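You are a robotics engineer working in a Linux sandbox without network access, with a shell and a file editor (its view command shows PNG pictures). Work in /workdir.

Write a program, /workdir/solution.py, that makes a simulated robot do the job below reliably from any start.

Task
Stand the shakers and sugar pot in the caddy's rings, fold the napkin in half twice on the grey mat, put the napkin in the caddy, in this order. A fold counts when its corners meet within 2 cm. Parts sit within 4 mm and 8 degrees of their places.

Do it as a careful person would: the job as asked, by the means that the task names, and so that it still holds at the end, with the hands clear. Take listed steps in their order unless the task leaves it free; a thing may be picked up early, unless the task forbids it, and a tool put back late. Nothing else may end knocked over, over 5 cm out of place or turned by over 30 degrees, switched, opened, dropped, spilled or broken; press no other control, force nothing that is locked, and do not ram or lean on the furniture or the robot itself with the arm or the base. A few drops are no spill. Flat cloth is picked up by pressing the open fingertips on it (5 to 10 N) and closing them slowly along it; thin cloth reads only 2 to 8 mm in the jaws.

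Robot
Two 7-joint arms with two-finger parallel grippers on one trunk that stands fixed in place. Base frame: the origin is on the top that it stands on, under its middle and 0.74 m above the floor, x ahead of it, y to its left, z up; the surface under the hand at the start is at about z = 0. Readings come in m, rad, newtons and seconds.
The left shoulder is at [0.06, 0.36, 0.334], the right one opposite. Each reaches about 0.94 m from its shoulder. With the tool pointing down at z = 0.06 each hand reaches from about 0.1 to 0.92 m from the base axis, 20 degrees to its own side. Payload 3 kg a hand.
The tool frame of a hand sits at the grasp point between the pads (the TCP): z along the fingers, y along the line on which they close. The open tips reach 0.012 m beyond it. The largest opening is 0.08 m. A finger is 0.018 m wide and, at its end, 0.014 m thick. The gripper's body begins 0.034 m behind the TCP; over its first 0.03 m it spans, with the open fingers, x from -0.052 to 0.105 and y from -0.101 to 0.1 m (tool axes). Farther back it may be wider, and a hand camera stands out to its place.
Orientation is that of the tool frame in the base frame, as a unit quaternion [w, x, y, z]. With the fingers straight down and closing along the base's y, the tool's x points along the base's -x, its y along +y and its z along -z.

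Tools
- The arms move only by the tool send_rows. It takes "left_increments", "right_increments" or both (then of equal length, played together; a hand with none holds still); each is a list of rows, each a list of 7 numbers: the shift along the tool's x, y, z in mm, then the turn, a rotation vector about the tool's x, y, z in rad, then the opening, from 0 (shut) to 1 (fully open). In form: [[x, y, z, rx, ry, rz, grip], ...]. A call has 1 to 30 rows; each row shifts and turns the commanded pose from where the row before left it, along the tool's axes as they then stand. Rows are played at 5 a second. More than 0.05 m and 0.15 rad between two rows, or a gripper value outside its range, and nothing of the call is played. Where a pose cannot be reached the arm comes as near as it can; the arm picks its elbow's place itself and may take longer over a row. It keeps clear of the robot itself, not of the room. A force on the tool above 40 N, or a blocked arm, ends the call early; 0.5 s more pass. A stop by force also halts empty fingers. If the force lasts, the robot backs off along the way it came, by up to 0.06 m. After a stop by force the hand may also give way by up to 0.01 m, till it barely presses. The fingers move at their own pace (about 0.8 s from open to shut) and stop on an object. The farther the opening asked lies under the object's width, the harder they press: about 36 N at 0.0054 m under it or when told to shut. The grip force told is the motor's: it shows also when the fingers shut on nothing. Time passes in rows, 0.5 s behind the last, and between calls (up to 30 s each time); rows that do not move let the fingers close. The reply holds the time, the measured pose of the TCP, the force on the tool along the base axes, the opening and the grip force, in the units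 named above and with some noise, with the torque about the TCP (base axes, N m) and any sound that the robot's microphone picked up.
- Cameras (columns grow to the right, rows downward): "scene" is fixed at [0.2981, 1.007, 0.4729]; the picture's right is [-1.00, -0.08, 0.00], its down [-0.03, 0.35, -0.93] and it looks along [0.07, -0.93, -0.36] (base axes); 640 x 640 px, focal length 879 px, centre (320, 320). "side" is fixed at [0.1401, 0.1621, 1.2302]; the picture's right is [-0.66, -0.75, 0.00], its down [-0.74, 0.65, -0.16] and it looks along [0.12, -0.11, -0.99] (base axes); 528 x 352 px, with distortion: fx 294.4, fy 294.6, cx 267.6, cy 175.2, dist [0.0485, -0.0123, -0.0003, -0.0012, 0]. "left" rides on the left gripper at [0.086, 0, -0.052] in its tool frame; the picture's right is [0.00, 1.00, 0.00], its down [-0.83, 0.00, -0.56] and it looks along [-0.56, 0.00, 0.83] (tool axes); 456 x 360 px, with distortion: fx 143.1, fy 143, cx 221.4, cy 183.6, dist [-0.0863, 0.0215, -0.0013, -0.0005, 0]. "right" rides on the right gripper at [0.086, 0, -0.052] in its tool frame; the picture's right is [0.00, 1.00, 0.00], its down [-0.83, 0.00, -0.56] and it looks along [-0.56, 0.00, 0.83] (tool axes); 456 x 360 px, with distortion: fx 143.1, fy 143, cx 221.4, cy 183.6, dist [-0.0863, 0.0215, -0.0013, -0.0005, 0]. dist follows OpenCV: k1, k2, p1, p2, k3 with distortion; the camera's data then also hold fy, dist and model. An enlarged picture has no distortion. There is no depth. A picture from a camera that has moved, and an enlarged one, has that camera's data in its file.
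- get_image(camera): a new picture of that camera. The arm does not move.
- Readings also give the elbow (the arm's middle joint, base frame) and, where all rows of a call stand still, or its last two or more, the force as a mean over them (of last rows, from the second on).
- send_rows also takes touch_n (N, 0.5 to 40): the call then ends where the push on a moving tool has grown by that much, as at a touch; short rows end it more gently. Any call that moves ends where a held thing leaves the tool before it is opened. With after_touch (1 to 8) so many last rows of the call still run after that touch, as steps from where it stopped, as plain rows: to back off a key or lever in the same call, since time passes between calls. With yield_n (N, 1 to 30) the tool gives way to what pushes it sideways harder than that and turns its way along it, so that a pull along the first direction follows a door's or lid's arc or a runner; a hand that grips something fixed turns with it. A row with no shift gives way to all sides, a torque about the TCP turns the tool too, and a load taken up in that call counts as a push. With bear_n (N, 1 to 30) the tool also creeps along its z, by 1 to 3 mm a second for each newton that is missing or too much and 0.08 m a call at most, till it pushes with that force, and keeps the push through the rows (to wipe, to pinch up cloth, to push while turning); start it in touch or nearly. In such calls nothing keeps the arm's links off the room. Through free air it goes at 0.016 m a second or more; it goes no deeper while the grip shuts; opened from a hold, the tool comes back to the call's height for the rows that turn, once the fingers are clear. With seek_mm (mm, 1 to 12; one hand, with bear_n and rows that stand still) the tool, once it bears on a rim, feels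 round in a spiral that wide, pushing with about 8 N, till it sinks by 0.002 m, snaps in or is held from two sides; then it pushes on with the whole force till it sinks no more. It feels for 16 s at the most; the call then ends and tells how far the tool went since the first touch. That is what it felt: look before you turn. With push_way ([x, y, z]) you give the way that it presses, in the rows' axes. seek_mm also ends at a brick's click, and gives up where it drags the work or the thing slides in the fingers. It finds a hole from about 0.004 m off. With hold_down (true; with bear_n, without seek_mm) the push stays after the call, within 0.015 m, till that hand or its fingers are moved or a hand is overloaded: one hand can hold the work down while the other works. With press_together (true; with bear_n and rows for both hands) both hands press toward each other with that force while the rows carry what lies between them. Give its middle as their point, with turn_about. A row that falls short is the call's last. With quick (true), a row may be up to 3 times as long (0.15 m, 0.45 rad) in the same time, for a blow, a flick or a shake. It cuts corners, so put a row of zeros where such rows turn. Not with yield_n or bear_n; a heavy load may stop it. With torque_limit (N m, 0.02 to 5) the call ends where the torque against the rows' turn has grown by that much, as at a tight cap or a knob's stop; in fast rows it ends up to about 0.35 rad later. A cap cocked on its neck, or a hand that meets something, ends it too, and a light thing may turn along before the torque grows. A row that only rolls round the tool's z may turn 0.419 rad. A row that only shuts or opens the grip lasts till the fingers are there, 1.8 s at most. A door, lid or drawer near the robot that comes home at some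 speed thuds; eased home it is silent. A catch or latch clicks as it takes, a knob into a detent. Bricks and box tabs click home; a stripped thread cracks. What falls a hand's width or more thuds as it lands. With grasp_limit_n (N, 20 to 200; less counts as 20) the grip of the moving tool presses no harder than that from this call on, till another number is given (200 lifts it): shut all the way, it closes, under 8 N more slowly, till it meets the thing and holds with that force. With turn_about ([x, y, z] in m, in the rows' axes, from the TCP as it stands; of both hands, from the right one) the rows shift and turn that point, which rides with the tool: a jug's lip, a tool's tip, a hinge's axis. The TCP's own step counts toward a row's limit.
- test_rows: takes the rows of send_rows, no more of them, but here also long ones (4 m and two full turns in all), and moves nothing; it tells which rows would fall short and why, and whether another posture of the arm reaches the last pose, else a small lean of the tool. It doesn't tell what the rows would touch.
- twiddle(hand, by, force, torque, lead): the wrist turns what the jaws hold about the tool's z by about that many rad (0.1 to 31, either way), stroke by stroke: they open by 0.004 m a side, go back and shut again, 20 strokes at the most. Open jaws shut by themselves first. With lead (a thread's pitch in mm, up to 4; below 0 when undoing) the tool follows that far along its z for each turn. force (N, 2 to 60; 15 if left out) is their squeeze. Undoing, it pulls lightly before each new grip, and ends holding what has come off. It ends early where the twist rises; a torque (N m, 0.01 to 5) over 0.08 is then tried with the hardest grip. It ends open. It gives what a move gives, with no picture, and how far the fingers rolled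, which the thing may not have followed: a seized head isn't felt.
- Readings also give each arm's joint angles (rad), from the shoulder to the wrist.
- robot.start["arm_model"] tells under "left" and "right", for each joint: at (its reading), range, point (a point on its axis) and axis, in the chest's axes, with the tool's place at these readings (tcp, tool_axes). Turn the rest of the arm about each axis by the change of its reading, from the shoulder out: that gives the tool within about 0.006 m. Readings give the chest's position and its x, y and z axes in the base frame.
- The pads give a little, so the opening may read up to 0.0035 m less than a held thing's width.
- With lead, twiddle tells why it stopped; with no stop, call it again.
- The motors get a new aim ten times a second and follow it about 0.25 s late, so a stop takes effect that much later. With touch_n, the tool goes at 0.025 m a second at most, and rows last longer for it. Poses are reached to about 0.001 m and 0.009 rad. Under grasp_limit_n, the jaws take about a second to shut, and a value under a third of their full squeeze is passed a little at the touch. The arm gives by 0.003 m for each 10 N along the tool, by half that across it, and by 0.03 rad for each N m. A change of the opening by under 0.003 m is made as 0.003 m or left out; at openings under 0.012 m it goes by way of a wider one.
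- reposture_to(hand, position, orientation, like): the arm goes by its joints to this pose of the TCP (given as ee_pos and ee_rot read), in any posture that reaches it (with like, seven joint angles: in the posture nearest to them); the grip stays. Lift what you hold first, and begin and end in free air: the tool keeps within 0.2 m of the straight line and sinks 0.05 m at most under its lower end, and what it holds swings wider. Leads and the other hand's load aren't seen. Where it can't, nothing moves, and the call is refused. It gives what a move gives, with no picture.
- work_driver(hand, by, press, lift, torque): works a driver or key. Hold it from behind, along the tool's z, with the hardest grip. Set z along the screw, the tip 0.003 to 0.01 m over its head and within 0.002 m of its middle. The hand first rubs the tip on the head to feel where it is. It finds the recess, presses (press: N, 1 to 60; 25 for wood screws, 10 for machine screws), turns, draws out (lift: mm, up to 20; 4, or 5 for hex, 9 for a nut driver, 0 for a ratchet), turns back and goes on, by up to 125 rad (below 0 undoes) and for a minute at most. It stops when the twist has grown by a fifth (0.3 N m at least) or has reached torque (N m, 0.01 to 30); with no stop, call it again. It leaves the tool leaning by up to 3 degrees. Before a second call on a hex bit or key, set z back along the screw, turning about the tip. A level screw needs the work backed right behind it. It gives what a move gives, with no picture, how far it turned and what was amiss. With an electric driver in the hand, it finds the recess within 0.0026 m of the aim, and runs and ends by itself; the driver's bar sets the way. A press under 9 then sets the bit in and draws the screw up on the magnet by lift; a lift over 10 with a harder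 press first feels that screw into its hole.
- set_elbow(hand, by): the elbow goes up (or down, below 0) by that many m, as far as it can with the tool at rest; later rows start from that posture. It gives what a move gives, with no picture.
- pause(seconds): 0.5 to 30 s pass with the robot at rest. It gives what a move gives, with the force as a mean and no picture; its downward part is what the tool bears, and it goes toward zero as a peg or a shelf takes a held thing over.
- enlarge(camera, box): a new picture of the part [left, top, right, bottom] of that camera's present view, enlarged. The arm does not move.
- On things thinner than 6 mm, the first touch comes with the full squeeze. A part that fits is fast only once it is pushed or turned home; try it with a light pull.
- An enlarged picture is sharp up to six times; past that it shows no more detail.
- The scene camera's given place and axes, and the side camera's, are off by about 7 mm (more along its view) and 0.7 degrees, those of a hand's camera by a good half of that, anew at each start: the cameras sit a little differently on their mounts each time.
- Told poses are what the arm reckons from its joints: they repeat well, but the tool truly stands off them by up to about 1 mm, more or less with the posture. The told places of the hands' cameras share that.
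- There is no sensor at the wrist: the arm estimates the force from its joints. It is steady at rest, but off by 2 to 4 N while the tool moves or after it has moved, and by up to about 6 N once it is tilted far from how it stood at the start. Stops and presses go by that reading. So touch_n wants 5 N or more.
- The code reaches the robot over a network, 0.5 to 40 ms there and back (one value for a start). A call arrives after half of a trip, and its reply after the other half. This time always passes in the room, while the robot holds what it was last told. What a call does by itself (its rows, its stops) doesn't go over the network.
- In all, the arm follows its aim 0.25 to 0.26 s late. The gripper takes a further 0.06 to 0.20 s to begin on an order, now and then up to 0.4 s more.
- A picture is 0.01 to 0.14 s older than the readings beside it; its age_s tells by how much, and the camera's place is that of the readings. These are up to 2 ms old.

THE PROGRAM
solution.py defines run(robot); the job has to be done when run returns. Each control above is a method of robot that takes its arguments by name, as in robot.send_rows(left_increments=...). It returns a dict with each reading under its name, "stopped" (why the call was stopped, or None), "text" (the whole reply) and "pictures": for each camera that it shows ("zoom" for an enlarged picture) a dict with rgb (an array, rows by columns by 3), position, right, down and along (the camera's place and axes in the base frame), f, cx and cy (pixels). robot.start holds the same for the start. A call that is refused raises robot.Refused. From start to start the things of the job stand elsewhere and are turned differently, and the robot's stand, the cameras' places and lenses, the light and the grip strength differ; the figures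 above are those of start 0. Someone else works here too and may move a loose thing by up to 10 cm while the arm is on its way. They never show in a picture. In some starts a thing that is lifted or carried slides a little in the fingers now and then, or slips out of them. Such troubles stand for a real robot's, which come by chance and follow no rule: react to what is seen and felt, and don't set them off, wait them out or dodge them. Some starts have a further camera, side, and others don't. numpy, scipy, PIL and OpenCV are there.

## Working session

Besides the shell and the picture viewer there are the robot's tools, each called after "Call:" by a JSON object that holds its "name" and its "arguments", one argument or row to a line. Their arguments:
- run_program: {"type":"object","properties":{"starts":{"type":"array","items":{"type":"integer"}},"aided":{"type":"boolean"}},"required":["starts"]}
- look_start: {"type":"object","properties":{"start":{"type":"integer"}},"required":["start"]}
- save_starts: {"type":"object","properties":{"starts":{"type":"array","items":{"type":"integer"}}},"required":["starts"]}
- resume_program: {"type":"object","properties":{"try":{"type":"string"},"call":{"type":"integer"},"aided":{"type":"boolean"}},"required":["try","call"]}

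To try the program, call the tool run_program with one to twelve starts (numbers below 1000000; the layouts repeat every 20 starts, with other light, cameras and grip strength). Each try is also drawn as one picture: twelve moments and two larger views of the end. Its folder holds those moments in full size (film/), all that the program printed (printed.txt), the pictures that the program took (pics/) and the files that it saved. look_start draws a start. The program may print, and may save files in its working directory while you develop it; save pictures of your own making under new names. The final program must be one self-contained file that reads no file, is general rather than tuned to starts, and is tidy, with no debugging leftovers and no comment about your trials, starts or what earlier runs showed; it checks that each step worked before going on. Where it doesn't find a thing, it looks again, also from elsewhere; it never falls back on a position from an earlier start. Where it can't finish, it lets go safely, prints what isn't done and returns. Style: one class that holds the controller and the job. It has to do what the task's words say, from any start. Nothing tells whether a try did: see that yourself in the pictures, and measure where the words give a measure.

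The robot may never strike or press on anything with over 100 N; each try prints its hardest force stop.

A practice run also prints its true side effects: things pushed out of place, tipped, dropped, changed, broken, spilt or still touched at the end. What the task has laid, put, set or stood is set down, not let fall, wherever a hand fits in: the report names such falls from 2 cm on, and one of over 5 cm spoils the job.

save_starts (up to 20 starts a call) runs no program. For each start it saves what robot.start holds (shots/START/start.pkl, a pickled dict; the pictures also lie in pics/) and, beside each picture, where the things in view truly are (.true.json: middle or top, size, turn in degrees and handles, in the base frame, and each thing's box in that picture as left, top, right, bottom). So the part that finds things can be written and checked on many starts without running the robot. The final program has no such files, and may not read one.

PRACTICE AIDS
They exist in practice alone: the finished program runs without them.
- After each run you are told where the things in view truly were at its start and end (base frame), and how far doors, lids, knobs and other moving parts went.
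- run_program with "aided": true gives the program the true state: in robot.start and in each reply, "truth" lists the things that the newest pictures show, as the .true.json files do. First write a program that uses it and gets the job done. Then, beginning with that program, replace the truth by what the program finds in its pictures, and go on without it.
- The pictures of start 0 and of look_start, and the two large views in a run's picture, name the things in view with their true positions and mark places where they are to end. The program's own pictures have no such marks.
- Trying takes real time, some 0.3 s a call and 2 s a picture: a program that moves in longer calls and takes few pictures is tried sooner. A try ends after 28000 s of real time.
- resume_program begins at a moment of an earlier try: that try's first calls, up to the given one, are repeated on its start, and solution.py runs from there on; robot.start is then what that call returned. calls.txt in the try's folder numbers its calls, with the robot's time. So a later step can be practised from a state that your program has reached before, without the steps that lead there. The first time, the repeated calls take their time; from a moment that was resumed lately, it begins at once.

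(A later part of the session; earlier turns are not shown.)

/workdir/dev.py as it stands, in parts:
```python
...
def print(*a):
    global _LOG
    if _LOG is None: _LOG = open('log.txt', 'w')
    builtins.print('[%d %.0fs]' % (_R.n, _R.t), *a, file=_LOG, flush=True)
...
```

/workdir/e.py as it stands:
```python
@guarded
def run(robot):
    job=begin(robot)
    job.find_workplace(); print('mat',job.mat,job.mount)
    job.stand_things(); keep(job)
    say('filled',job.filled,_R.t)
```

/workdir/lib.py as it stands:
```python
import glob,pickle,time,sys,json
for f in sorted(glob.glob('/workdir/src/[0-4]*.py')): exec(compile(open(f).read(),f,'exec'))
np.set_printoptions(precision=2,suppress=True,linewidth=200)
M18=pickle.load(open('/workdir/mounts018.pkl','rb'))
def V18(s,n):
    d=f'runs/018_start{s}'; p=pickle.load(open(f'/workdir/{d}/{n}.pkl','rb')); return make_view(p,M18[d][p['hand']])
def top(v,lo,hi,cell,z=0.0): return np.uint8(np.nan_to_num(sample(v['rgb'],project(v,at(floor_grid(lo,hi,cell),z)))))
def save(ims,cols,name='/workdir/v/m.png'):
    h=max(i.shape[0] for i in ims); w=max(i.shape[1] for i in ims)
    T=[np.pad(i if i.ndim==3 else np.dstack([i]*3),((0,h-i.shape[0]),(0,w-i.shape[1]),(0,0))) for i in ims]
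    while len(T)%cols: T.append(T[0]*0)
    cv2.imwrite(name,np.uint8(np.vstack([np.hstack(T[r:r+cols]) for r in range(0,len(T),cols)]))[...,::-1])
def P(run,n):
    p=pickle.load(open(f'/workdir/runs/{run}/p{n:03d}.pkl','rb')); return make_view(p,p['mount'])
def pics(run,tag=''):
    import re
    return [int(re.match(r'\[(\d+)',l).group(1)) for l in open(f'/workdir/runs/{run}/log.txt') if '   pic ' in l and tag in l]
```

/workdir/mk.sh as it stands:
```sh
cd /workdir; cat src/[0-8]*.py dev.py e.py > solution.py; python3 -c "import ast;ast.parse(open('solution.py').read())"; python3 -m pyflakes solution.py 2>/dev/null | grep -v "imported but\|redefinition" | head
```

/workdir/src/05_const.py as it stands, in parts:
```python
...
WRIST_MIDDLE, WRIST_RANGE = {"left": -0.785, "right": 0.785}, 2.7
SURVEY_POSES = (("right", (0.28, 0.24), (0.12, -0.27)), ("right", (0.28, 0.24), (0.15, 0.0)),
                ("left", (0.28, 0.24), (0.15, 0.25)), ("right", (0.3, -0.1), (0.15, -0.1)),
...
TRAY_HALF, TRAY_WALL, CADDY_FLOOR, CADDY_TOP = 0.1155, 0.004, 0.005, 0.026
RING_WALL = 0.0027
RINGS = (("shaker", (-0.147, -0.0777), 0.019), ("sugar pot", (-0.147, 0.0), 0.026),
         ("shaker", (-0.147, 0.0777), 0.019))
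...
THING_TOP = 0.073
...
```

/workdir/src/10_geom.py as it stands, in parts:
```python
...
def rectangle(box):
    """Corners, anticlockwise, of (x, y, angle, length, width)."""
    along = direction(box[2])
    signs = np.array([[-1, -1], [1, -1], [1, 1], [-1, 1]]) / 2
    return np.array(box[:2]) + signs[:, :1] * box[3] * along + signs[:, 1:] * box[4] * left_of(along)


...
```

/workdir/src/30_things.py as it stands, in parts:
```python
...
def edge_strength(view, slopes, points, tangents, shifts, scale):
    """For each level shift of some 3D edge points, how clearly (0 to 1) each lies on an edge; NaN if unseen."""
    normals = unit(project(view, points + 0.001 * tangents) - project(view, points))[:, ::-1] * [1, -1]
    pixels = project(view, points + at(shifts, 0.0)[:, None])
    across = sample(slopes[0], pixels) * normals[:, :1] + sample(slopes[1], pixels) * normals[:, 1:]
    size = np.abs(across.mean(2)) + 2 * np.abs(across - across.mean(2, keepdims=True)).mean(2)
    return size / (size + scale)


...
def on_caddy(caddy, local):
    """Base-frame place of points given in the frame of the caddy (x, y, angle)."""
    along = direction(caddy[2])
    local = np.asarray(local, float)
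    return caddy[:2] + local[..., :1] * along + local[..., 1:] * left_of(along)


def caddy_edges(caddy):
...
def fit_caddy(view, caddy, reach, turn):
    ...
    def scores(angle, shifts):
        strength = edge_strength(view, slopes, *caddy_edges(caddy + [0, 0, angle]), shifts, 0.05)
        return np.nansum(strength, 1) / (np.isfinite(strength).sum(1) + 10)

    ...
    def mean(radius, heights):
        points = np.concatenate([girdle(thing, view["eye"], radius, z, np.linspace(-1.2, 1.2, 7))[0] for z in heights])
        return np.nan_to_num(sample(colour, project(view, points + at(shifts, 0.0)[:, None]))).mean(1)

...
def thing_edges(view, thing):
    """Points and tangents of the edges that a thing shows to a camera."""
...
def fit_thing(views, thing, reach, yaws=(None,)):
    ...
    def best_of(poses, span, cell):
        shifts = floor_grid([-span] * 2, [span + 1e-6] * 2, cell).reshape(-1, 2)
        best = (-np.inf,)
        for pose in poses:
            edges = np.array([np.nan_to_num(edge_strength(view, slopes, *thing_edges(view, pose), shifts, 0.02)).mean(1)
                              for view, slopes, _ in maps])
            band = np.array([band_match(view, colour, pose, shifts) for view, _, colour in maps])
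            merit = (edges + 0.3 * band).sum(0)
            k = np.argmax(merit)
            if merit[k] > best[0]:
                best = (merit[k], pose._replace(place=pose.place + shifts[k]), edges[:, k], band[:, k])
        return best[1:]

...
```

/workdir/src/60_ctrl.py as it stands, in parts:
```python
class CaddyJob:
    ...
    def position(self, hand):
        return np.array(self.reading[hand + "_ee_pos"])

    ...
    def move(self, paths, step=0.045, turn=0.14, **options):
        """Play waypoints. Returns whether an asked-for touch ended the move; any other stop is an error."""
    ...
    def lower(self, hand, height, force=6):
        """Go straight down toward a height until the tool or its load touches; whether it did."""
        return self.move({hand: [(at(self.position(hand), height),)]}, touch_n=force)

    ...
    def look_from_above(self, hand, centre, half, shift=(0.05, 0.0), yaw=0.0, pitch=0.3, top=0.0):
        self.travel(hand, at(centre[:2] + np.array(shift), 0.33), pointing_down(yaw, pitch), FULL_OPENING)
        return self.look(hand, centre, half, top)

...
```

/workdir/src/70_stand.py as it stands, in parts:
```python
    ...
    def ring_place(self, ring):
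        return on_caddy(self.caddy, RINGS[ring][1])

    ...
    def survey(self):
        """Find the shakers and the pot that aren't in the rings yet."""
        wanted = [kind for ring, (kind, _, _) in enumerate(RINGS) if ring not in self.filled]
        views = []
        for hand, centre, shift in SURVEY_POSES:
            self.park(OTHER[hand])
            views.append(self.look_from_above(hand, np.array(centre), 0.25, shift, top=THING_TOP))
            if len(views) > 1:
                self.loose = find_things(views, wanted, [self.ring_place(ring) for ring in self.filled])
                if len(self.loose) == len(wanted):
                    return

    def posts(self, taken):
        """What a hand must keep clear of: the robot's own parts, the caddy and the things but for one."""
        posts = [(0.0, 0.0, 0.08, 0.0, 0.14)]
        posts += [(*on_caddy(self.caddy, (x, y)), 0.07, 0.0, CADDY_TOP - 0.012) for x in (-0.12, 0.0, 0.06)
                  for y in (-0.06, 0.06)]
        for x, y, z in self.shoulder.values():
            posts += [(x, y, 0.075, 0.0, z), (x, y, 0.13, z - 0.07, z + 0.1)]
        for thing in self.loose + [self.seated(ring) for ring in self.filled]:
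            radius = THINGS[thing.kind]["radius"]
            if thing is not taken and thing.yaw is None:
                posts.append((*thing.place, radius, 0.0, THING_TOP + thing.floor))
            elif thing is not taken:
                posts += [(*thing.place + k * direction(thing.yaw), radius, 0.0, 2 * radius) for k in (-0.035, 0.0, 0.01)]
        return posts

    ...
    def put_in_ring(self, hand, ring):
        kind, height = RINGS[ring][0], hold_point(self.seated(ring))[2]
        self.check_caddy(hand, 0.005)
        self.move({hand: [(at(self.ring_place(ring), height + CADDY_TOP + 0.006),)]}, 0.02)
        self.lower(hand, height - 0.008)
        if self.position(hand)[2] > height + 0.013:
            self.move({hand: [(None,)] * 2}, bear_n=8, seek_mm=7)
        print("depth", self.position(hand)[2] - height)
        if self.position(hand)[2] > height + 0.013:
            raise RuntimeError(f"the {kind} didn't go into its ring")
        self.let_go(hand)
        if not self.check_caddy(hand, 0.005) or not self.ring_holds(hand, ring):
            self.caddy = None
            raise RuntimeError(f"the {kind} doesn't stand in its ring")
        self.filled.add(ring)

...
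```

Call:
{"name": "run_program", "arguments": {
  "starts": [0,13,1,2,18,3],
  "aided": true
}}

```text
start 0: the program ran to its end; ended at 97 s after 65 calls; force stops 0; side effects: none; picture: runs/022_start0/film.png
truly, at the start (base frame, m): shaker middle [0.137, 0.21, 0.037], turned 102.0 degrees; shaker middle [0.464, 0.287, 0.037], turned 108.0 degrees; sugar pot middle [0.249, 0.316, 0.037], turned 91.0 degrees; napkin middle [0.276, 0.108, 0.014], its own corners [[0.219, 0.187, 0.001], [0.19, 0.031, 0.001], [0.351, 0.022, 0.001], [0.353, 0.205, 0.001]], 30% lying open; grey mat top [0.4, -0.285, 0.0], turned 90.0 degrees; caddy top [0.575, 0.125, 0.005], turned 90.0 degrees; caddy middle [0.544, 0.125, 0.013], turned 90.0 degrees
truly, at the end (base frame, m): shaker middle [0.428, 0.202, 0.042], turned 73.0 degrees; shaker middle [0.427, 0.048, 0.042], turned 93.0 degrees; sugar pot middle [0.428, 0.126, 0.042], turned 1.0 degrees; napkin middle [0.276, 0.108, 0.014], its own corners [[0.219, 0.187, 0.001], [0.19, 0.031, 0.001], [0.351, 0.022, 0.001], [0.353, 0.205, 0.001]], 30% lying open; grey mat top [0.4, -0.285, 0.0], turned 90.0 degrees; caddy top [0.575, 0.125, 0.005], turned 90.0 degrees; caddy middle [0.544, 0.125, 0.013], turned 90.0 degrees
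filled {0, 1, 2} 97.3

start 13: the program ran to its end; ended at 108 s after 67 calls; force stops 0; side effects: none; picture: runs/022_start13/film.png
truly, at the start (base frame, m): shaker middle [0.132, 0.218, 0.037], turned 95.0 degrees; shaker middle [0.311, 0.205, 0.037], turned 75.0 degrees; sugar pot middle [0.24, 0.234, 0.037], turned 127.0 degrees; napkin middle [0.226, 0.058, 0.014], its own corners [[0.169, 0.137, 0.001], [0.14, -0.019, 0.001], [0.301, -0.028, 0.001], [0.303, 0.155, 0.001]], 30% lying open; grey mat top [0.35, -0.335, 0.0], turned 90.0 degrees; caddy top [0.525, 0.075, 0.005], turned 90.0 degrees; caddy middle [0.494, 0.075, 0.013], turned 90.0 degrees
truly, at the end (base frame, m): shaker middle [0.378, 0.153, 0.042], turned 80.0 degrees; shaker middle [0.379, -0.004, 0.042], turned 59.0 degrees; sugar pot middle [0.377, 0.074, 0.042], turned 69.0 degrees; napkin middle [0.226, 0.058, 0.014], its own corners [[0.169, 0.137, 0.001], [0.14, -0.019, 0.001], [0.301, -0.028, 0.001], [0.303, 0.155, 0.001]], 30% lying open; grey mat top [0.35, -0.335, 0.0], turned 90.0 degrees; caddy top [0.525, 0.075, 0.005], turned 90.0 degrees; caddy middle [0.494, 0.075, 0.013], turned 90.0 degrees
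filled {0, 1, 2} 107.7

start 1: the program ran to its end; ended at 106 s after 67 calls; force stops 0; side effects: none; picture: runs/022_start1/film.png
truly, at the start (base frame, m): shaker middle [0.232, 0.28, 0.037], turned 112.0 degrees; shaker middle [0.421, 0.312, 0.037], turned 122.0 degrees; sugar pot middle [0.34, 0.346, 0.037], turned 117.0 degrees; napkin middle [0.276, 0.108, 0.014], its own corners [[0.219, 0.187, 0.001], [0.19, 0.031, 0.001], [0.351, 0.022, 0.001], [0.353, 0.205, 0.001]], 30% lying open; grey mat top [0.4, -0.285, 0.0], turned 90.0 degrees; caddy top [0.575, 0.125, 0.005], turned 90.0 degrees; caddy middle [0.544, 0.125, 0.013], turned 90.0 degrees
truly, at the end (base frame, m): shaker middle [0.428, 0.202, 0.042], turned 158.0 degrees; shaker middle [0.427, 0.047, 0.042], turned 92.0 degrees; sugar pot middle [0.429, 0.125, 0.042], turned 103.0 degrees; napkin middle [0.276, 0.108, 0.014], its own corners [[0.219, 0.187, 0.001], [0.19, 0.031, 0.001], [0.351, 0.022, 0.001], [0.353, 0.205, 0.001]], 30% lying open; grey mat top [0.4, -0.285, 0.0], turned 90.0 degrees; caddy top [0.575, 0.125, 0.005], turned 90.0 degrees; caddy middle [0.544, 0.125, 0.013], turned 90.0 degrees
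filled {0, 1, 2} 105.8

start 2: the program ran to its end; ended at 114 s after 68 calls; force stops 0; side effects: none; picture: runs/022_start2/film.png
truly, at the start (base frame, m): shaker middle [0.093, 0.122, 0.037], turned 121.0 degrees; shaker middle [0.362, 0.236, 0.037], turned 91.0 degrees; sugar pot middle [0.284, 0.255, 0.037], turned 125.0 degrees; napkin middle [0.276, 0.108, 0.014], its own corners [[0.219, 0.187, 0.001], [0.19, 0.031, 0.001], [0.351, 0.022, 0.001], [0.353, 0.205, 0.001]], 30% lying open; grey mat top [0.4, -0.285, 0.0], turned 90.0 degrees; caddy top [0.575, 0.125, 0.005], turned 90.0 degrees; caddy middle [0.544, 0.125, 0.013], turned 90.0 degrees
truly, at the end (base frame, m): shaker middle [0.428, 0.204, 0.042], turned -60.0 degrees; shaker middle [0.429, 0.048, 0.042], turned 76.0 degrees; sugar pot middle [0.427, 0.124, 0.042], turned 65.0 degrees; napkin middle [0.276, 0.108, 0.014], its own corners [[0.219, 0.187, 0.001], [0.19, 0.031, 0.001], [0.351, 0.022, 0.001], [0.353, 0.205, 0.001]], 30% lying open; grey mat top [0.4, -0.285, 0.0], turned 90.0 degrees; caddy top [0.575, 0.125, 0.005], turned 90.0 degrees; caddy middle [0.544, 0.125, 0.013], turned 90.0 degrees
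filled {0, 1, 2} 114.2

start 18: the program ran to its end; ended at 459 s after 140 calls; force stops 0; side effects: none; picture: runs/022_start18/film.png
truly, at the start (base frame, m): shaker middle [0.084, 0.174, 0.037], turned 84.0 degrees; shaker middle [0.333, 0.239, 0.037], turned 96.0 degrees; sugar pot middle [0.33, 0.323, 0.037], turned 101.0 degrees; napkin middle [0.276, 0.108, 0.014], its own corners [[0.219, 0.187, 0.001], [0.19, 0.031, 0.001], [0.351, 0.022, 0.001], [0.353, 0.205, 0.001]], 30% lying open; grey mat top [0.4, -0.285, 0.0], turned 90.0 degrees; caddy top [0.575, 0.125, 0.005], turned 90.0 degrees; caddy middle [0.544, 0.125, 0.013], turned 90.0 degrees
truly, at the end (base frame, m): shaker middle [0.084, 0.174, 0.037], turned 84.0 degrees; shaker middle [0.375, 0.263, 0.016], turned 137.0 degrees; sugar pot middle [0.428, 0.126, 0.042], turned 43.0 degrees; napkin middle [0.276, 0.108, 0.014], its own corners [[0.219, 0.187, 0.001], [0.19, 0.031, 0.001], [0.351, 0.022, 0.001], [0.353, 0.205, 0.001]], 30% lying open; grey mat top [0.4, -0.285, 0.0], turned 90.0 degrees; caddy top [0.575, 0.125, 0.005], turned 90.0 degrees; pink t-shirt middle [0.287, -0.716, 0.033], its own corners (two of the hem, then the upper outer ends) [[0.271, -0.763, 0.001], [0.274, -0.698, 0.001], [0.27, -0.63, 0.001], [0.326, -0.78, 0.001]], the middle of its top edge [0.284, -0.672, 0.04], 18% lying open; folded purple t-shirt middle [0.541, -0.694, 0.052], turned -90.0 degrees; folded purple t-shirt middle [0.547, -0.7, 0.031], turned -89.0 degrees; caddy middle [0.544, 0.125, 0.013], turned 90.0 degrees; folded purple t-shirt middle [0.55, -0.695, 0.01], turned -91.0 degrees
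EXC        ~^^^^^^^
  File "solution.py", line 914, in run
    job.stand_things(); keep(job)
    ~~~~~~~~~~~~~~~~^^
  File "solution.py", line 839, in stand_things
    raise RuntimeError("the shakers and the pot aren't all in their rings")
RuntimeError: the shakers and the pot aren't all in their rings

start 3: the program ran to its end; ended at 116 s after 70 calls; force stops 0; side effects: none; picture: runs/022_start3/film.png
truly, at the start (base frame, m): shaker middle [0.132, 0.166, 0.037], turned 78.0 degrees; shaker middle [0.346, 0.255, 0.037], turned 122.0 degrees; sugar pot middle [0.369, 0.358, 0.037], turned 122.0 degrees; napkin middle [0.276, 0.108, 0.014], its own corners [[0.219, 0.187, 0.001], [0.19, 0.031, 0.001], [0.351, 0.022, 0.001], [0.353, 0.205, 0.001]], 30% lying open; grey mat top [0.4, -0.285, 0.0], turned 90.0 degrees; caddy top [0.575, 0.125, 0.005], turned 90.0 degrees; caddy middle [0.544, 0.125, 0.013], turned 90.0 degrees
truly, at the end (base frame, m): shaker middle [0.428, 0.202, 0.042], turned 48.0 degrees; shaker middle [0.429, 0.046, 0.042], turned 107.0 degrees; sugar pot middle [0.428, 0.124, 0.042], turned 121.0 degrees; napkin middle [0.276, 0.108, 0.014], its own corners [[0.219, 0.187, 0.001], [0.19, 0.031, 0.001], [0.351, 0.022, 0.001], [0.353, 0.205, 0.001]], 30% lying open; grey mat top [0.4, -0.285, 0.0], turned 90.0 degrees; caddy top [0.575, 0.125, 0.005], turned 90.0 degrees; caddy middle [0.544, 0.125, 0.013], turned 90.0 degrees
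filled {0, 1, 2} 116.0
```

```bash
cd /workdir && cat > lg.sh <<'E'
# lg.sh run [from] [n]
grep -v "   pic \|changed by as much as was asked\|   cand" /workdir/runs/$1/log.txt | tail -n +${2:-1} | cut -c1-${4:-210} | head -${3:-40}
E
sh lg.sh 022_start18 2 32; grep -h "left the tool" runs/022_*/log.txt | cut -c1-80; grep -h "^.* caddy \[" runs/022_*/log.txt | awk '{print substr($NF,1,4)}' | sort | tr '\n' ' '; grep -h "depth" runs/022_*/log.txt | awk '{print substr($NF,1,6)}' | tr '\n' ' '
```

```text
[34 98s] plan Thing(kind='shaker', place=array([0.333 , 0.2394]), yaw=None, floor=0.0) right [-2.0944  0.     -3.1416] 0.097 Thing(kind='shaker', place=array([0.4265, 0.0473]), yaw=None, floor=0.005)
[36 103s] inspect Thing(kind='shaker', place=array([0.3332, 0.2392]), yaw=None, floor=0.0) [0.8414] [0.5083]
[40 110s]    >> travel stopped in row 6 (right hand): the held thing left the tool; the commanded pose is now the measured one
[40 110s] stopped in row 6 (right hand): the held thing left the tool; the commanded pose is now the measured one
[57 175s] plan Thing(kind='sugar pot', place=array([0.3306, 0.3234]), yaw=None, floor=0.0) right [-1.0472  0.     -3.1416] 0.094 Thing(kind='sugar pot', place=array([0.4267, 0.125 ]), yaw=None, floor=0.005)
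[59 180s] inspect Thing(kind='sugar pot', place=array([0.3292, 0.3244]), yaw=None, floor=0.0) [0.7769] [0.1314]
[64 189s] caddy [0.5739 0.1255 0.0017] 0.6277804446165106
[66 192s] depth 0.007200000000000005
[69 195s] caddy [ 0.5741  0.1251 -0.0028] 0.7654510240159423
[70 195s] seated [0.0008 0.0012] [0.8909]
[70 195s] no way to take the shakers or the pot was found
[84 237s] no way to take the shakers or the pot was found
[98 291s] no way to take the shakers or the pot was found
[112 347s] no way to take the shakers or the pot was found
[126 404s] no way to take the shakers or the pot was found
[140 459s] no way to take the shakers or the pot was found
[140 459s] Traceback (most recent call last):
  File "solution.py", line 906, in run
    try: f(robot)
         ~^^^^^^^
  File "solution.py", line 914, in run
    job.stand_things(); keep(job)
    ~~~~~~~~~~~~~~~~^^
  File "solution.py", line 839, in stand_things
    raise RuntimeError("the shakers and the pot aren't all in their rings")
RuntimeError: the shakers and the pot aren't all in their rings

[40 110s]    >> travel stopped in row 6 (right hand): the held thing left the to
[40 110s] stopped in row 6 (right hand): the held thing left the tool; the comma
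0.53 0.55 0.55 0.58 0.58 0.62 0.62 0.63 0.63 0.64 0.65 0.65 0.66 0.66 0.66 0.67 0.67 0.67 0.68 0.68 0.70 0.70 0.70 0.70 0.71 0.71 0.72 0.75 0.75 0.76 0.76 0.77 0.0001 0.0003 -0.000 0.0006 -9.999 0.0003 0.0006 -0.000 0.0061 0.0072 -0.000 0.0006 0.0002 0.0001 0.0003 0.0003 
```

```bash
cd /workdir && grep "cand" runs/022_start18/log.txt | head -24 | cut -c1-170; python3 - <<'E'
from lib import *
n=pics('022_start18','look_from'); print(n)
save([np.uint8(P('022_start18',k)['rgb']) for k in n[9:14]+[n[7]]],3)
E
```

```text
[23 39s]    cand shaker [ 92. 170.] [ 84. 175.] None [0.6836 0.4765] [0.6526 0.6   ]
[23 39s]    cand sugar pot [336. 302.] [330. 323.] None [0.7963 0.7185] [0.5222 0.0359]
[26 48s]    cand shaker [ 88. 174.] [ 83. 175.] None [0.6676 0.4768 0.3704] [0.6404 0.588  0.5704]
[26 48s]    cand shaker [336. 242.] [333. 239.] None [0.7032 0.8278 0.6637] [0.2279 0.0022 0.5576]
[26 48s]    cand sugar pot [336. 302.] [330. 323.] None [0.7995 0.7083 0.6944] [0.5187 0.0422 0.2739]
[29 57s]    cand shaker [ 88. 174.] [ 83. 175.] None [0.6676 0.4768 0.3704 0.2641] [0.6404 0.588  0.5704 0.2251]
[29 57s]    cand shaker [336. 242.] [333. 239.] None [0.7036 0.8294 0.6633 0.7703] [0.2274 0.0019 0.5574 0.0553]
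[29 57s]    cand shaker [660.  34.] [679.  54.] 1.5707963267948966 [0.     0.7305 0.     0.7254] [0.     0.0671 0.     0.0061]
[29 57s]    cand shaker [684.   2.] [695.   9.] 5.719586531581287 [0.     0.6832 0.     0.7388] [0.     0.1265 0.     0.0115]
[29 57s]    cand sugar pot [332. 306.] [330. 324.] None [0.7999 0.7081 0.6943 0.7719] [0.5175 0.0532 0.2614 0.2904]
[29 57s]    cand sugar pot [356. 338.] [330. 324.] None [0.7999 0.7081 0.6943 0.7719] [0.5175 0.0532 0.2614 0.2904]
[29 57s]    cand sugar pot [308. 338.] [330. 324.] None [0.7999 0.7081 0.6943 0.7719] [0.5175 0.0532 0.2614 0.2904]
[32 77s]    cand shaker [ 88. 174.] [ 83. 175.] None [0.6676 0.4768 0.3704 0.2641 0.    ] [0.6404 0.588  0.5704 0.2251 0.    ]
[32 77s]    cand shaker [336. 242.] [333. 239.] None [0.6998 0.8377 0.6558 0.7765 0.6929] [0.223  0.0048 0.553  0.0487 0.0717]
[32 77s]    cand shaker [660. 474.] [691. 454.] 3.665191429188092 [0.     0.785  0.     0.2801 0.5126] [ 0.     -0.1474  0.     -0.0144 -0.003 ]
[32 77s]    cand shaker [660.  34.] [687.  65.] 2.6179938779914944 [0.     0.7685 0.     0.7142 0.7597] [ 0.      0.0529  0.      0.037  -0.0003]
[32 77s]    cand sugar pot [332. 306.] [330. 324.] None [0.7999 0.7081 0.6943 0.7719 0.7017] [0.5175 0.0532 0.2614 0.2904 0.0552]
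[32 77s]    cand sugar pot [356. 338.] [330. 324.] None [0.7999 0.7081 0.6943 0.7719 0.7017] [0.5175 0.0532 0.2614 0.2904 0.0552]
[32 77s]    cand sugar pot [308. 338.] [330. 324.] None [0.7999 0.7081 0.6943 0.7719 0.7017] [0.5175 0.0532 0.2614 0.2904 0.0552]
[46 118s]    cand shaker [380. 262.] [383. 271.] 0.7853981633974483 [0.7431 0.7849] [0.6803 0.5705]
[46 118s]    cand shaker [ 92. 174.] [ 84. 175.] None [0.6967 0.4647] [0.6074 0.6123]
[46 118s]    cand sugar pot [332. 302.] [330. 324.] None [0.8164 0.7287] [0.4964 0.0388]
[49 128s]    cand shaker [380. 262.] [383. 271.] 0.7853981633974483 [0.743  0.7847 0.7141] [0.6794 0.5736 0.524 ]
[49 128s]    cand shaker [ 88. 182.] [ 83. 175.] None [0.684  0.4664 0.37  ] [0.5967 0.6215 0.5711]
[3, 5, 7, 9, 13, 15, 18, 21, 23, 26, 29, 32, 44, 46, 49, 52, 55, 72, 74, 78, 81, 84, 87, 89, 92, 95, 98, 101, 103, 106, 109, 112, 115, 117, 120, 123, 126, 129, 131, 134, 137, 140]
```

View /workdir/v/m.png

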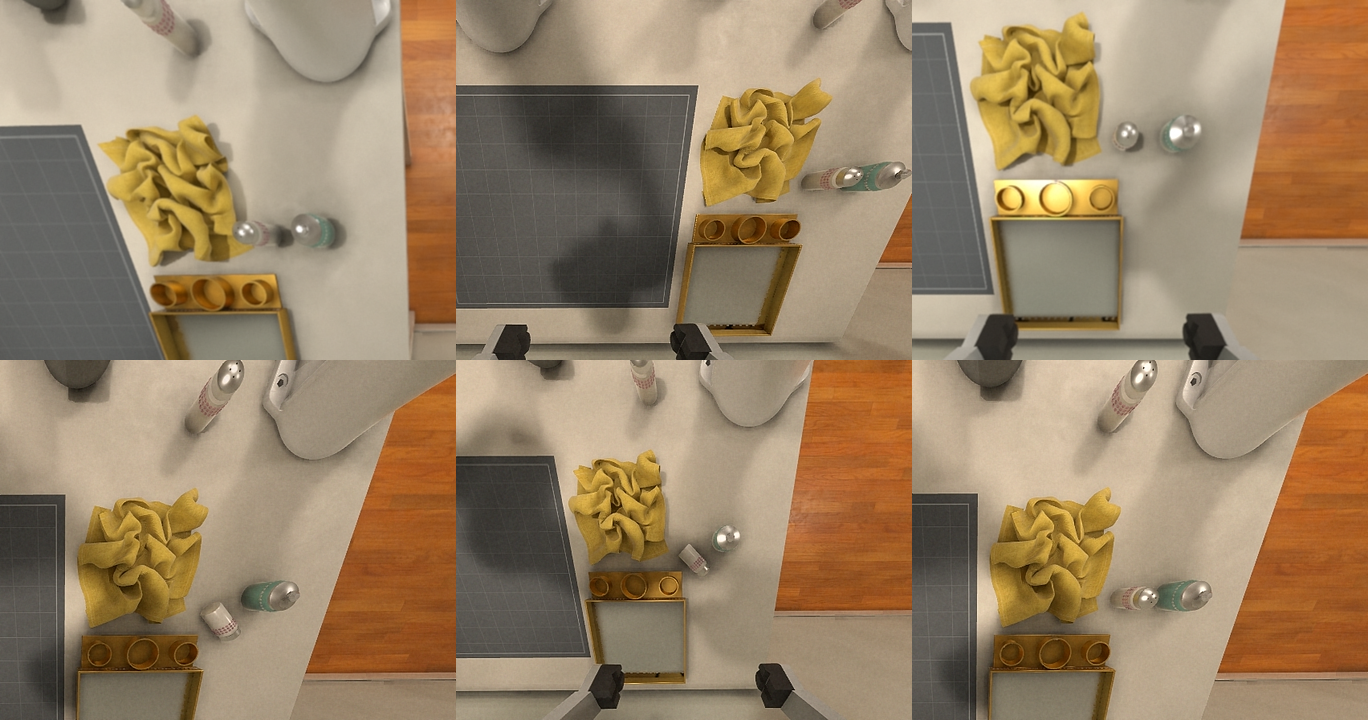

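```bash
cd /workdir && grep -h -B1 "seated" runs/022_*/log.txt | grep -v "pic\|^--" | awk '{print $NF}' | tr '\n' ' '; echo; grep -h -A4 "depth" runs/022_*/log.txt | grep "caddy \[" | awk '{print substr($NF,1,4)}' | tr '\n' ' '
python3 - <<'E'
p='/workdir/src/70_stand.py'; s=open(p).read()
s=s.replace('''        posts += [(*on_caddy(self.caddy, (x, y)), 0.07, 0.0, CADDY_TOP - 0.012) for x in (-0.12, 0.0, 0.06)
                  for y in (-0.06, 0.06)]
''','''        posts += [(*self.ring_place(ring), bore + RING_WALL, 0.0, CADDY_TOP) for ring, (_, _, bore) in enumerate(RINGS)]
        rim = rectangle((*self.caddy, *[2 * TRAY_HALF - 0.01] * 2))
        posts += [(*point, 0.007, 0.0, CADDY_TOP) for a, b in zip(rim, np.roll(rim, 1, 0))
                  for point in np.linspace(a, b, 14, endpoint=False)]
''')
s=s.replace("views.append(self.look_from_above(hand, np.array(centre), 0.25, shift, top=THING_TOP))","views.append(self.look_from_above(hand, np.array(centre), 0.25, shift, pitch=0.45, top=THING_TOP))")
s=s.replace('''        if self.position(hand)[2] > height + 0.013:
            self.move({hand: [(None,)] * 2}, bear_n=8, seek_mm=7)
''','''        if self.position(hand)[2] > height + 0.013:
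            self.move({hand: [(None,)] * 2}, bear_n=8, seek_mm=7)
        elif self.position(hand)[2] > height + 0.003:
            self.lower(hand, height - 0.004, 10)
''')
open(p,'w').write(s)
p='/workdir/src/05_const.py'; s=open(p).read()
i=s.index('SURVEY_POSES'); j=s.index('\n\n',i)
s=s[:i]+'''SURVEY_POSES = (("right", (0.27, 0.24), (0.09, -0.28)), ("right", (0.27, 0.24), (0.05, -0.08)),
                ("left", (0.27, 0.24), (0.15, 0.23)), ("right", (0.3, -0.15), (0.12, -0.15)),
                ("left", (0.45, 0.2), (0.0, 0.12)), ("right", (0.4, -0.15), (0.03, 0.15)))'''+s[j:]
open(p,'w').write(s)
p='/workdir/src/30_things.py'; s=open(p).read()
s=s.replace('''    size = np.abs(across.mean(2)) + 2 * np.abs(across - across.mean(2, keepdims=True)).mean(2)
    return size / (size + scale)''','''    size = np.abs(across.mean(2)) + 2 * np.abs(across - across.mean(2, keepdims=True)).mean(2)
    return np.nansum(size / (size + scale), 1) / np.maximum(np.isfinite(size).sum(1), 0.6 * len(points))''')
s=s.replace('"""For each level shift of some 3D edge points, how clearly (0 to 1) each lies on an edge; NaN if unseen."""','"""For each level shift of some 3D edge points, how clearly (0 to 1) those in view lie on edges."""')
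s=s.replace('''        strength = edge_strength(view, slopes, *caddy_edges(caddy + [0, 0, angle]), shifts, 0.05)
        return np.nansum(strength, 1) / (np.isfinite(strength).sum(1) + 10)''','''        return edge_strength(view, slopes, *caddy_edges(caddy + [0, 0, angle]), shifts, 0.05)''')
s=s.replace('''            edges = np.array([np.nan_to_num(edge_strength(view, slopes, *thing_edges(view, pose), shifts, 0.02)).mean(1)
                              for view, slopes, _ in maps])''','''            edges = np.array([edge_strength(view, slopes, *thing_edges(view, pose), shifts, 0.02)
                              for view, slopes, _ in maps])''')
open(p,'w').write(s)
E
sh mk.sh
```

```text
[0.8252] [0.7594] [0.7943] [0.8352] [0.8248] [0.8452] [0.8896] [0.7655] [0.8696] [0.8909] [0.8858] [0.8312] [0.8603] [0.802] [0.767] [0.8322] 
0.70 0.70 0.63 0.77 0.68 0.65 0.76 0.71 0.66 0.76 0.75 0.67 0.68 0.67 0.66 0.64 
```

Call:
{"name": "run_program", "arguments": {
  "starts": [18,4,5,6,7,8,10],
  "aided": true
}}

```text
start 18: the program ran to its end; ended at 110 s after 69 calls; force stops 0; side effects: none; picture: runs/023_start18/film.png
truly, at the start (base frame, m): shaker middle [0.084, 0.174, 0.037], turned 84.0 degrees; shaker middle [0.333, 0.239, 0.037], turned 96.0 degrees; sugar pot middle [0.33, 0.323, 0.037], turned 101.0 degrees; napkin middle [0.276, 0.108, 0.014], its own corners [[0.219, 0.187, 0.001], [0.19, 0.031, 0.001], [0.351, 0.022, 0.001], [0.353, 0.205, 0.001]], 30% lying open; grey mat top [0.4, -0.285, 0.0], turned 90.0 degrees; caddy top [0.575, 0.125, 0.005], turned 90.0 degrees; caddy middle [0.544, 0.125, 0.013], turned 90.0 degrees
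truly, at the end (base frame, m): shaker middle [0.427, 0.203, 0.042], turned 39.0 degrees; shaker middle [0.427, 0.048, 0.042], turned 81.0 degrees; sugar pot middle [0.428, 0.126, 0.042], turned 85.0 degrees; napkin middle [0.276, 0.108, 0.014], its own corners [[0.219, 0.187, 0.001], [0.19, 0.031, 0.001], [0.351, 0.022, 0.001], [0.353, 0.205, 0.001]], 30% lying open; grey mat top [0.4, -0.285, 0.0], turned 90.0 degrees; caddy top [0.575, 0.125, 0.005], turned 90.0 degrees; caddy middle [0.544, 0.125, 0.013], turned 90.0 degrees
filled {0, 1, 2} 110.1

start 4: the program ran to its end; ended at 151 s after 93 calls; force stops 0; side effects: none; picture: runs/023_start4/film.png
truly, at the start (base frame, m): shaker middle [0.144, 0.21, 0.037], turned 123.0 degrees; shaker middle [0.272, 0.238, 0.037], turned 83.0 degrees; sugar pot middle [0.324, 0.335, 0.037], turned 128.0 degrees; napkin middle [0.276, 0.108, 0.014], its own corners [[0.219, 0.187, 0.001], [0.19, 0.031, 0.001], [0.351, 0.022, 0.001], [0.353, 0.205, 0.001]], 30% lying open; grey mat top [0.4, -0.285, 0.0], turned 90.0 degrees; caddy top [0.575, 0.125, 0.005], turned 90.0 degrees; caddy middle [0.544, 0.125, 0.013], turned 90.0 degrees
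truly, at the end (base frame, m): shaker middle [0.428, 0.204, 0.042], turned 82.0 degrees; shaker middle [0.427, 0.046, 0.042], turned 67.0 degrees; sugar pot middle [0.429, 0.124, 0.042], turned 104.0 degrees; napkin middle [0.276, 0.108, 0.014], its own corners [[0.219, 0.187, 0.001], [0.19, 0.031, 0.001], [0.351, 0.022, 0.001], [0.353, 0.205, 0.001]], 30% lying open; grey mat top [0.4, -0.285, 0.0], turned 90.0 degrees; caddy top [0.575, 0.125, 0.005], turned 90.0 degrees; caddy middle [0.544, 0.125, 0.013], turned 90.0 degrees
filled {0, 1, 2} 151.3

start 5: the program ran to its end; ended at 113 s after 70 calls; force stops 0; side effects: none; picture: runs/023_start5/film.png
truly, at the start (base frame, m): shaker middle [0.239, 0.242, 0.037], turned 112.0 degrees; shaker middle [0.349, 0.246, 0.037], turned 105.0 degrees; sugar pot middle [0.331, 0.344, 0.037], turned 70.0 degrees; napkin middle [0.276, 0.108, 0.014], its own corners [[0.219, 0.187, 0.001], [0.19, 0.031, 0.001], [0.351, 0.022, 0.001], [0.353, 0.205, 0.001]], 30% lying open; grey mat top [0.4, -0.285, 0.0], turned 90.0 degrees; caddy top [0.575, 0.125, 0.005], turned 90.0 degrees; caddy middle [0.544, 0.125, 0.013], turned 90.0 degrees
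truly, at the end (base frame, m): shaker middle [0.429, 0.203, 0.042], turned 68.0 degrees; shaker middle [0.429, 0.047, 0.042], turned 91.0 degrees; sugar pot middle [0.428, 0.124, 0.042], turned 69.0 degrees; napkin middle [0.276, 0.108, 0.014], its own corners [[0.219, 0.187, 0.001], [0.19, 0.031, 0.001], [0.351, 0.022, 0.001], [0.353, 0.205, 0.001]], 30% lying open; grey mat top [0.4, -0.285, 0.0], turned 90.0 degrees; caddy top [0.575, 0.125, 0.005], turned 90.0 degrees; caddy middle [0.544, 0.125, 0.013], turned 90.0 degrees
filled {0, 1, 2} 112.7

start 6: the program ran to its end; ended at 134 s after 79 calls; force stops 0; side effects: none; picture: runs/023_start6/film.png
truly, at the start (base frame, m): shaker middle [0.125, 0.162, 0.037], turned 93.0 degrees; shaker middle [0.314, 0.233, 0.037], turned 103.0 degrees; sugar pot middle [0.402, 0.348, 0.037], turned 111.0 degrees; napkin middle [0.276, 0.108, 0.014], its own corners [[0.219, 0.187, 0.001], [0.19, 0.031, 0.001], [0.351, 0.022, 0.001], [0.353, 0.205, 0.001]], 30% lying open; grey mat top [0.4, -0.285, 0.0], turned 90.0 degrees; caddy top [0.575, 0.125, 0.005], turned 90.0 degrees; caddy middle [0.544, 0.125, 0.013], turned 90.0 degrees
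truly, at the end (base frame, m): shaker middle [0.428, 0.202, 0.042], turned 63.0 degrees; shaker middle [0.428, 0.047, 0.042], turned 89.0 degrees; sugar pot middle [0.428, 0.127, 0.042], turned 90.0 degrees; napkin middle [0.276, 0.108, 0.014], its own corners [[0.219, 0.187, 0.001], [0.19, 0.031, 0.001], [0.351, 0.022, 0.001], [0.353, 0.205, 0.001]], 30% lying open; grey mat top [0.4, -0.285, 0.0], turned 90.0 degrees; caddy top [0.575, 0.125, 0.005], turned 90.0 degrees; caddy middle [0.544, 0.125, 0.013], turned 90.0 degrees; pink t-shirt middle [0.287, -0.716, 0.033], its own corners (two of the hem, then the upper outer ends) [[0.271, -0.763, 0.001], [0.274, -0.698, 0.001], [0.27, -0.63, 0.001], [0.326, -0.78, 0.001]], the middle of its top edge [0.284, -0.672, 0.04], 18% lying open; folded purple t-shirt middle [0.541, -0.694, 0.052], turned -90.0 degrees; folded purple t-shirt middle [0.547, -0.7, 0.031], turned -89.0 degrees; folded purple t-shirt middle [0.55, -0.695, 0.01], turned -91.0 degrees
filled {0, 1, 2} 134.3

start 7: the program ran to its end; ended at 115 s after 69 calls; force stops 0; side effects: none; picture: runs/023_start7/film.png
truly, at the start (base frame, m): shaker middle [0.125, 0.198, 0.037], turned 65.0 degrees; shaker middle [0.417, 0.291, 0.037], turned 123.0 degrees; sugar pot middle [0.284, 0.267, 0.037], turned 100.0 degrees; napkin middle [0.276, 0.108, 0.014], its own corners [[0.219, 0.187, 0.001], [0.19, 0.031, 0.001], [0.351, 0.022, 0.001], [0.353, 0.205, 0.001]], 30% lying open; grey mat top [0.4, -0.285, 0.0], turned 90.0 degrees; caddy top [0.575, 0.125, 0.005], turned 90.0 degrees; caddy middle [0.544, 0.125, 0.013], turned 90.0 degrees
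truly, at the end (base frame, m): shaker middle [0.428, 0.204, 0.042], turned 20.0 degrees; shaker middle [0.427, 0.047, 0.042], turned 109.0 degrees; sugar pot middle [0.429, 0.126, 0.042], turned 40.0 degrees; napkin middle [0.276, 0.108, 0.014], its own corners [[0.219, 0.187, 0.001], [0.19, 0.031, 0.001], [0.351, 0.022, 0.001], [0.353, 0.205, 0.001]], 30% lying open; grey mat top [0.4, -0.285, 0.0], turned 90.0 degrees; caddy top [0.575, 0.125, 0.005], turned 90.0 degrees; caddy middle [0.544, 0.125, 0.013], turned 90.0 degrees
filled {0, 1, 2} 114.6

start 8: the program ran to its end; ended at 203 s after 115 calls; force stops 0; side effects: none; picture: runs/023_start8/film.png
truly, at the start (base frame, m): shaker middle [0.129, 0.158, 0.037], turned 82.0 degrees; shaker middle [0.294, 0.255, 0.037], turned 126.0 degrees; sugar pot middle [0.411, 0.356, 0.037], turned 107.0 degrees; napkin middle [0.276, 0.108, 0.014], its own corners [[0.219, 0.187, 0.001], [0.19, 0.031, 0.001], [0.351, 0.022, 0.001], [0.353, 0.205, 0.001]], 30% lying open; grey mat top [0.4, -0.285, 0.0], turned 90.0 degrees; caddy top [0.575, 0.125, 0.005], turned 90.0 degrees; caddy middle [0.544, 0.125, 0.013], turned 90.0 degrees
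truly, at the end (base frame, m): shaker middle [0.429, 0.203, 0.042], turned 52.0 degrees; shaker middle [0.427, 0.046, 0.042], turned 156.0 degrees; sugar pot middle [0.43, -0.182, 0.037], turned -128.0 degrees; napkin middle [0.276, 0.108, 0.014], its own corners [[0.219, 0.187, 0.001], [0.19, 0.031, 0.001], [0.351, 0.022, 0.001], [0.353, 0.205, 0.001]], 30% lying open; grey mat top [0.4, -0.285, 0.0], turned 90.0 degrees; caddy top [0.575, 0.125, 0.005], turned 90.0 degrees; caddy middle [0.544, 0.125, 0.013], turned 90.0 degrees
EXC        ~^^^^^^^
  File "solution.py", line 917, in run
    job.stand_things(); keep(job)
    ~~~~~~~~~~~~~~~~^^
  File "solution.py", line 842, in stand_things
    raise RuntimeError("the shakers and the pot aren't all in their rings")
RuntimeError: the shakers and the pot aren't all in their rings

start 10: the program ran to its end; ended at 118 s after 69 calls; force stops 0; side effects: none; picture: runs/023_start10/film.png
truly, at the start (base frame, m): shaker middle [0.123, 0.161, 0.037], turned 78.0 degrees; shaker middle [0.363, 0.246, 0.037], turned 99.0 degrees; sugar pot middle [0.377, 0.341, 0.037], turned 104.0 degrees; napkin middle [0.276, 0.108, 0.014], its own corners [[0.219, 0.187, 0.001], [0.19, 0.031, 0.001], [0.351, 0.022, 0.001], [0.353, 0.205, 0.001]], 30% lying open; grey mat top [0.4, -0.285, 0.0], turned 90.0 degrees; caddy top [0.575, 0.125, 0.005], turned 90.0 degrees; caddy middle [0.544, 0.125, 0.013], turned 90.0 degrees
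truly, at the end (base frame, m): shaker middle [0.428, 0.202, 0.042], turned 48.0 degrees; shaker middle [0.428, 0.046, 0.042], turned 39.0 degrees; sugar pot middle [0.428, 0.124, 0.042], turned 103.0 degrees; napkin middle [0.276, 0.108, 0.014], its own corners [[0.219, 0.187, 0.001], [0.19, 0.031, 0.001], [0.351, 0.022, 0.001], [0.353, 0.205, 0.001]], 30% lying open; grey mat top [0.4, -0.285, 0.0], turned 90.0 degrees; caddy top [0.575, 0.125, 0.005], turned 90.0 degrees; caddy middle [0.544, 0.125, 0.013], turned 90.0 degrees
filled {0, 1, 2} 117.5
```

```bash
cd /workdir && sed -i 's/cut -c1/sed "s\/Thing(kind=\/\/g; s\/place=array\/\/g; s\/np.float64\/\/g; s\/floor=\/\/g" | cut -c1/' lg.sh; sh lg.sh 023_start8 12 40 170; echo; sh lg.sh 023_start4 2 30 170 | grep -v "caddy\|seated\|depth"; echo; sh lg.sh 023_start6 2 30 170 | grep -v "caddy\|seated\|depth"
```

```text
[54 94s] caddy [ 0.575   0.1234 -0.0005] 0.7127193053541163
[55 94s] seated [0.0016 0.0002] [0.8065]
[57 99s] plan 'sugar pot', ([0.4126, 0.3538]), yaw=None, 0.0) left [3.1416 0.     3.1416] 0.14100000000000001 'sugar pot', ([0.428 , 0.1234]), yaw=None, 0.005)
[59 101s] inspect 'sugar pot', ([0.4132, 0.3544]), yaw=None, 0.0) [0.7036] [0.2519]
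[62 106s] the sugar pot wasn't caught
[70 118s] plan 'sugar pot', ([0.3674, 0.3822]), yaw=None, 0.0) right [-2.0944  0.2    -3.1416] 0.14100000000000001 'sugar pot', ([0.428 , 0.1234]), yaw=None, 0.005)
[72 122s] inspect 'sugar pot', ([0.3664, 0.3824]), yaw=None, 0.0) [0.7555] [0.419]
[76 129s]    >> travel stopped in row 7 (right hand): the held thing left the tool; the commanded pose is now the measured one
[76 129s] stopped in row 7 (right hand): the held thing left the tool; the commanded pose is now the measured one
[82 140s] plan 'sugar pot', ([0.4186, 0.3526]), yaw=(2.6179938779914944), 0.0) left [ 2.618   0.     -3.1416] 0.119 'sugar pot', ([ 0.4299, -0.186 ]), yaw=(1.570796326794
[84 143s] inspect 'sugar pot', ([0.4554, 0.3343]), yaw=(5.799586531581287), 0.0) [0.6852] [0.6149]
[85 143s] plan 'sugar pot', ([0.4554, 0.3343]), yaw=(5.799586531581287), 0.0) left [ 2.658   0.     -3.1416] 0.119 'sugar pot', ([ 0.4299, -0.186 ]), yaw=(1.8325957145940
[87 146s] inspect 'sugar pot', ([0.4523, 0.3353]), yaw=(5.799586531581287), 0.0) [0.704] [0.6124]
[99 176s] plan 'sugar pot', ([ 0.4299, -0.186 ]), yaw=(1.8325957145940457), 0.0) right [-1.309  -0.9    -3.1416] 0.089 'sugar pot', ([ 0.4299, -0.186 ]), yaw=None, 0.0)
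[101 181s] inspect 'sugar pot', ([ 0.4281, -0.1858]), yaw=(1.832595714594046), 0.0) [0.8053] [0.8252]
[109 197s]    test right hand would fall short: row 2 (row 2: the arm would meet the robot's body; short by 0.025 m and 0.419 rad
[110 197s]    test right hand would fall short: row 2 (row 2: the arm would meet the robot's body; short by 0.025 m and 0.419 rad
[111 200s]    >> travel right hand out of reach, approached as far as the arm can: row 2 (row 2: the arm would meet the robot's body; short by 0.022 m and 0.122 rad)
[111 200s] an arm fell short of its aim
[112 201s]    >> travel right hand out of reach, approached as far as the arm can: row 2 (row 2: the arm would meet the robot's body; short by 0.02 m and 0.122 rad)
[112 201s] an arm fell short of its aim
[113 202s]    >> travel right hand out of reach, approached as far as the arm can: row 2 (row 2: the arm would meet the robot's body; short by 0.02 m and 0.122 rad)
[113 202s] an arm fell short of its aim
[114 202s]    >> travel right hand out of reach, approached as far as the arm can: row 2 (row 2: the arm would meet the robot's body; short by 0.02 m and 0.122 rad)
[114 202s] an arm fell short of its aim
[115 203s]    >> travel right hand out of reach, approached as far as the arm can: row 2 (row 2: the arm would meet the robot's body; short by 0.02 m and 0.122 rad)
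[115 203s] an arm fell short of its aim
[115 203s] Traceback (most recent call last):
  File "solution.py", line 909, in run
    try: f(robot)
         ~^^^^^^^
  File "solution.py", line 917, in run
    job.stand_things(); keep(job)
    ~~~~~~~~~~~~~~~~^^
  File "solution.py", line 842, in stand_things
    raise RuntimeError("the shakers and the pot aren't all in their rings")
RuntimeError: the shakers and the pot aren't all in their rings


[28 56s] plan 'shaker', ([0.2718, 0.2374]), yaw=None, 0.0) right [-2.0944  0.     -3.1416] 0.097 'shaker', ([0.4269, 0.0471]), yaw=None, 0.005)
[30 61s] inspect 'shaker', ([0.2724, 0.2372]), yaw=None, 0.0) [0.7713] [0.4293]
[42 76s] plan 'shaker', ([0.1434, 0.209 ]), yaw=None, 0.0) right [-1.5708  0.4    -3.1416] 0.097 'shaker', ([0.4276, 0.201 ]), yaw=None, 0.005)
[44 79s] inspect 'shaker', ([0.1436, 0.208 ]), yaw=None, 0.0) [0.681] [0.6402]
[48 86s]    >> travel stopped in row 5 (right hand): the held thing left the tool; the commanded pose is now the measured one
[48 86s] stopped in row 5 (right hand): the held thing left the tool; the commanded pose is now the measured one
[55 94s] plan 'shaker', ([0.1402, 0.209 ]), yaw=None, 0.0) right [-1.5708  0.4    -3.1416] 0.097 'shaker', ([0.4276, 0.201 ]), yaw=None, 0.005)
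[57 101s] inspect 'shaker', ([0.142 , 0.2076]), yaw=None, 0.0) [0.7033] [0.7621]
[69 117s] plan 'sugar pot', ([0.3242, 0.3354]), yaw=None, 0.0) right [-2.3562  0.     -3.1416] 0.14100000000000001 'sugar pot', ([0.4282, 0.1238]), yaw=None, 0.005)
[71 119s] inspect 'sugar pot', ([0.324, 0.334]), yaw=None, 0.0) [0.7297] [0.0968]
[73 123s] the hand met something on its way to the sugar pot
[80 131s] plan 'sugar pot', ([0.3374, 0.2842]), yaw=None, 0.0) right [-1.5708  0.     -3.1416] 0.14100000000000001 'sugar pot', ([0.4282, 0.1238]), yaw=None, 0.005)
[82 135s] inspect 'sugar pot', ([0.338 , 0.2836]), yaw=None, 0.0) [0.7345] [0.1242]
[93 151s] KEEP

[28 56s] plan 'shaker', ([0.3154, 0.2326]), yaw=None, 0.0) right [-2.0944  0.     -3.1416] 0.097 'shaker', ([0.4282, 0.0474]), yaw=None, 0.005)
[30 61s] inspect 'shaker', ([0.3144, 0.2324]), yaw=None, 0.0) [0.7808] [0.3839]
[42 75s] plan 'shaker', ([0.125 , 0.1622]), yaw=None, 0.0) right [-1.5708  0.     -3.1416] 0.097 'shaker', ([0.4279, 0.2019]), yaw=None, 0.005)
[44 78s] inspect 'shaker', ([0.1248, 0.1612]), yaw=None, 0.0) [0.7476] [0.5967]
[57 98s] plan 'sugar pot', ([0.4046, 0.3478]), yaw=None, 0.0) left [ 2.618   0.     -3.1416] 0.14100000000000001 'sugar pot', ([0.4279, 0.1246]), yaw=None, 0.005)
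[59 101s] inspect 'sugar pot', ([0.4048, 0.346 ]), yaw=None, 0.0) [0.6156] [0.4131]
[59 101s] the sugar pot isn't where it was
[66 116s] plan 'sugar pot', ([0.405 , 0.3482]), yaw=None, 0.0) left [ 2.618   0.     -3.1416] 0.14100000000000001 'sugar pot', ([0.4279, 0.1246]), yaw=None, 0.005)
[68 119s] inspect 'sugar pot', ([0.4028, 0.3468]), yaw=None, 0.0) [0.7712] [0.2355]
[79 134s] KEEP
```

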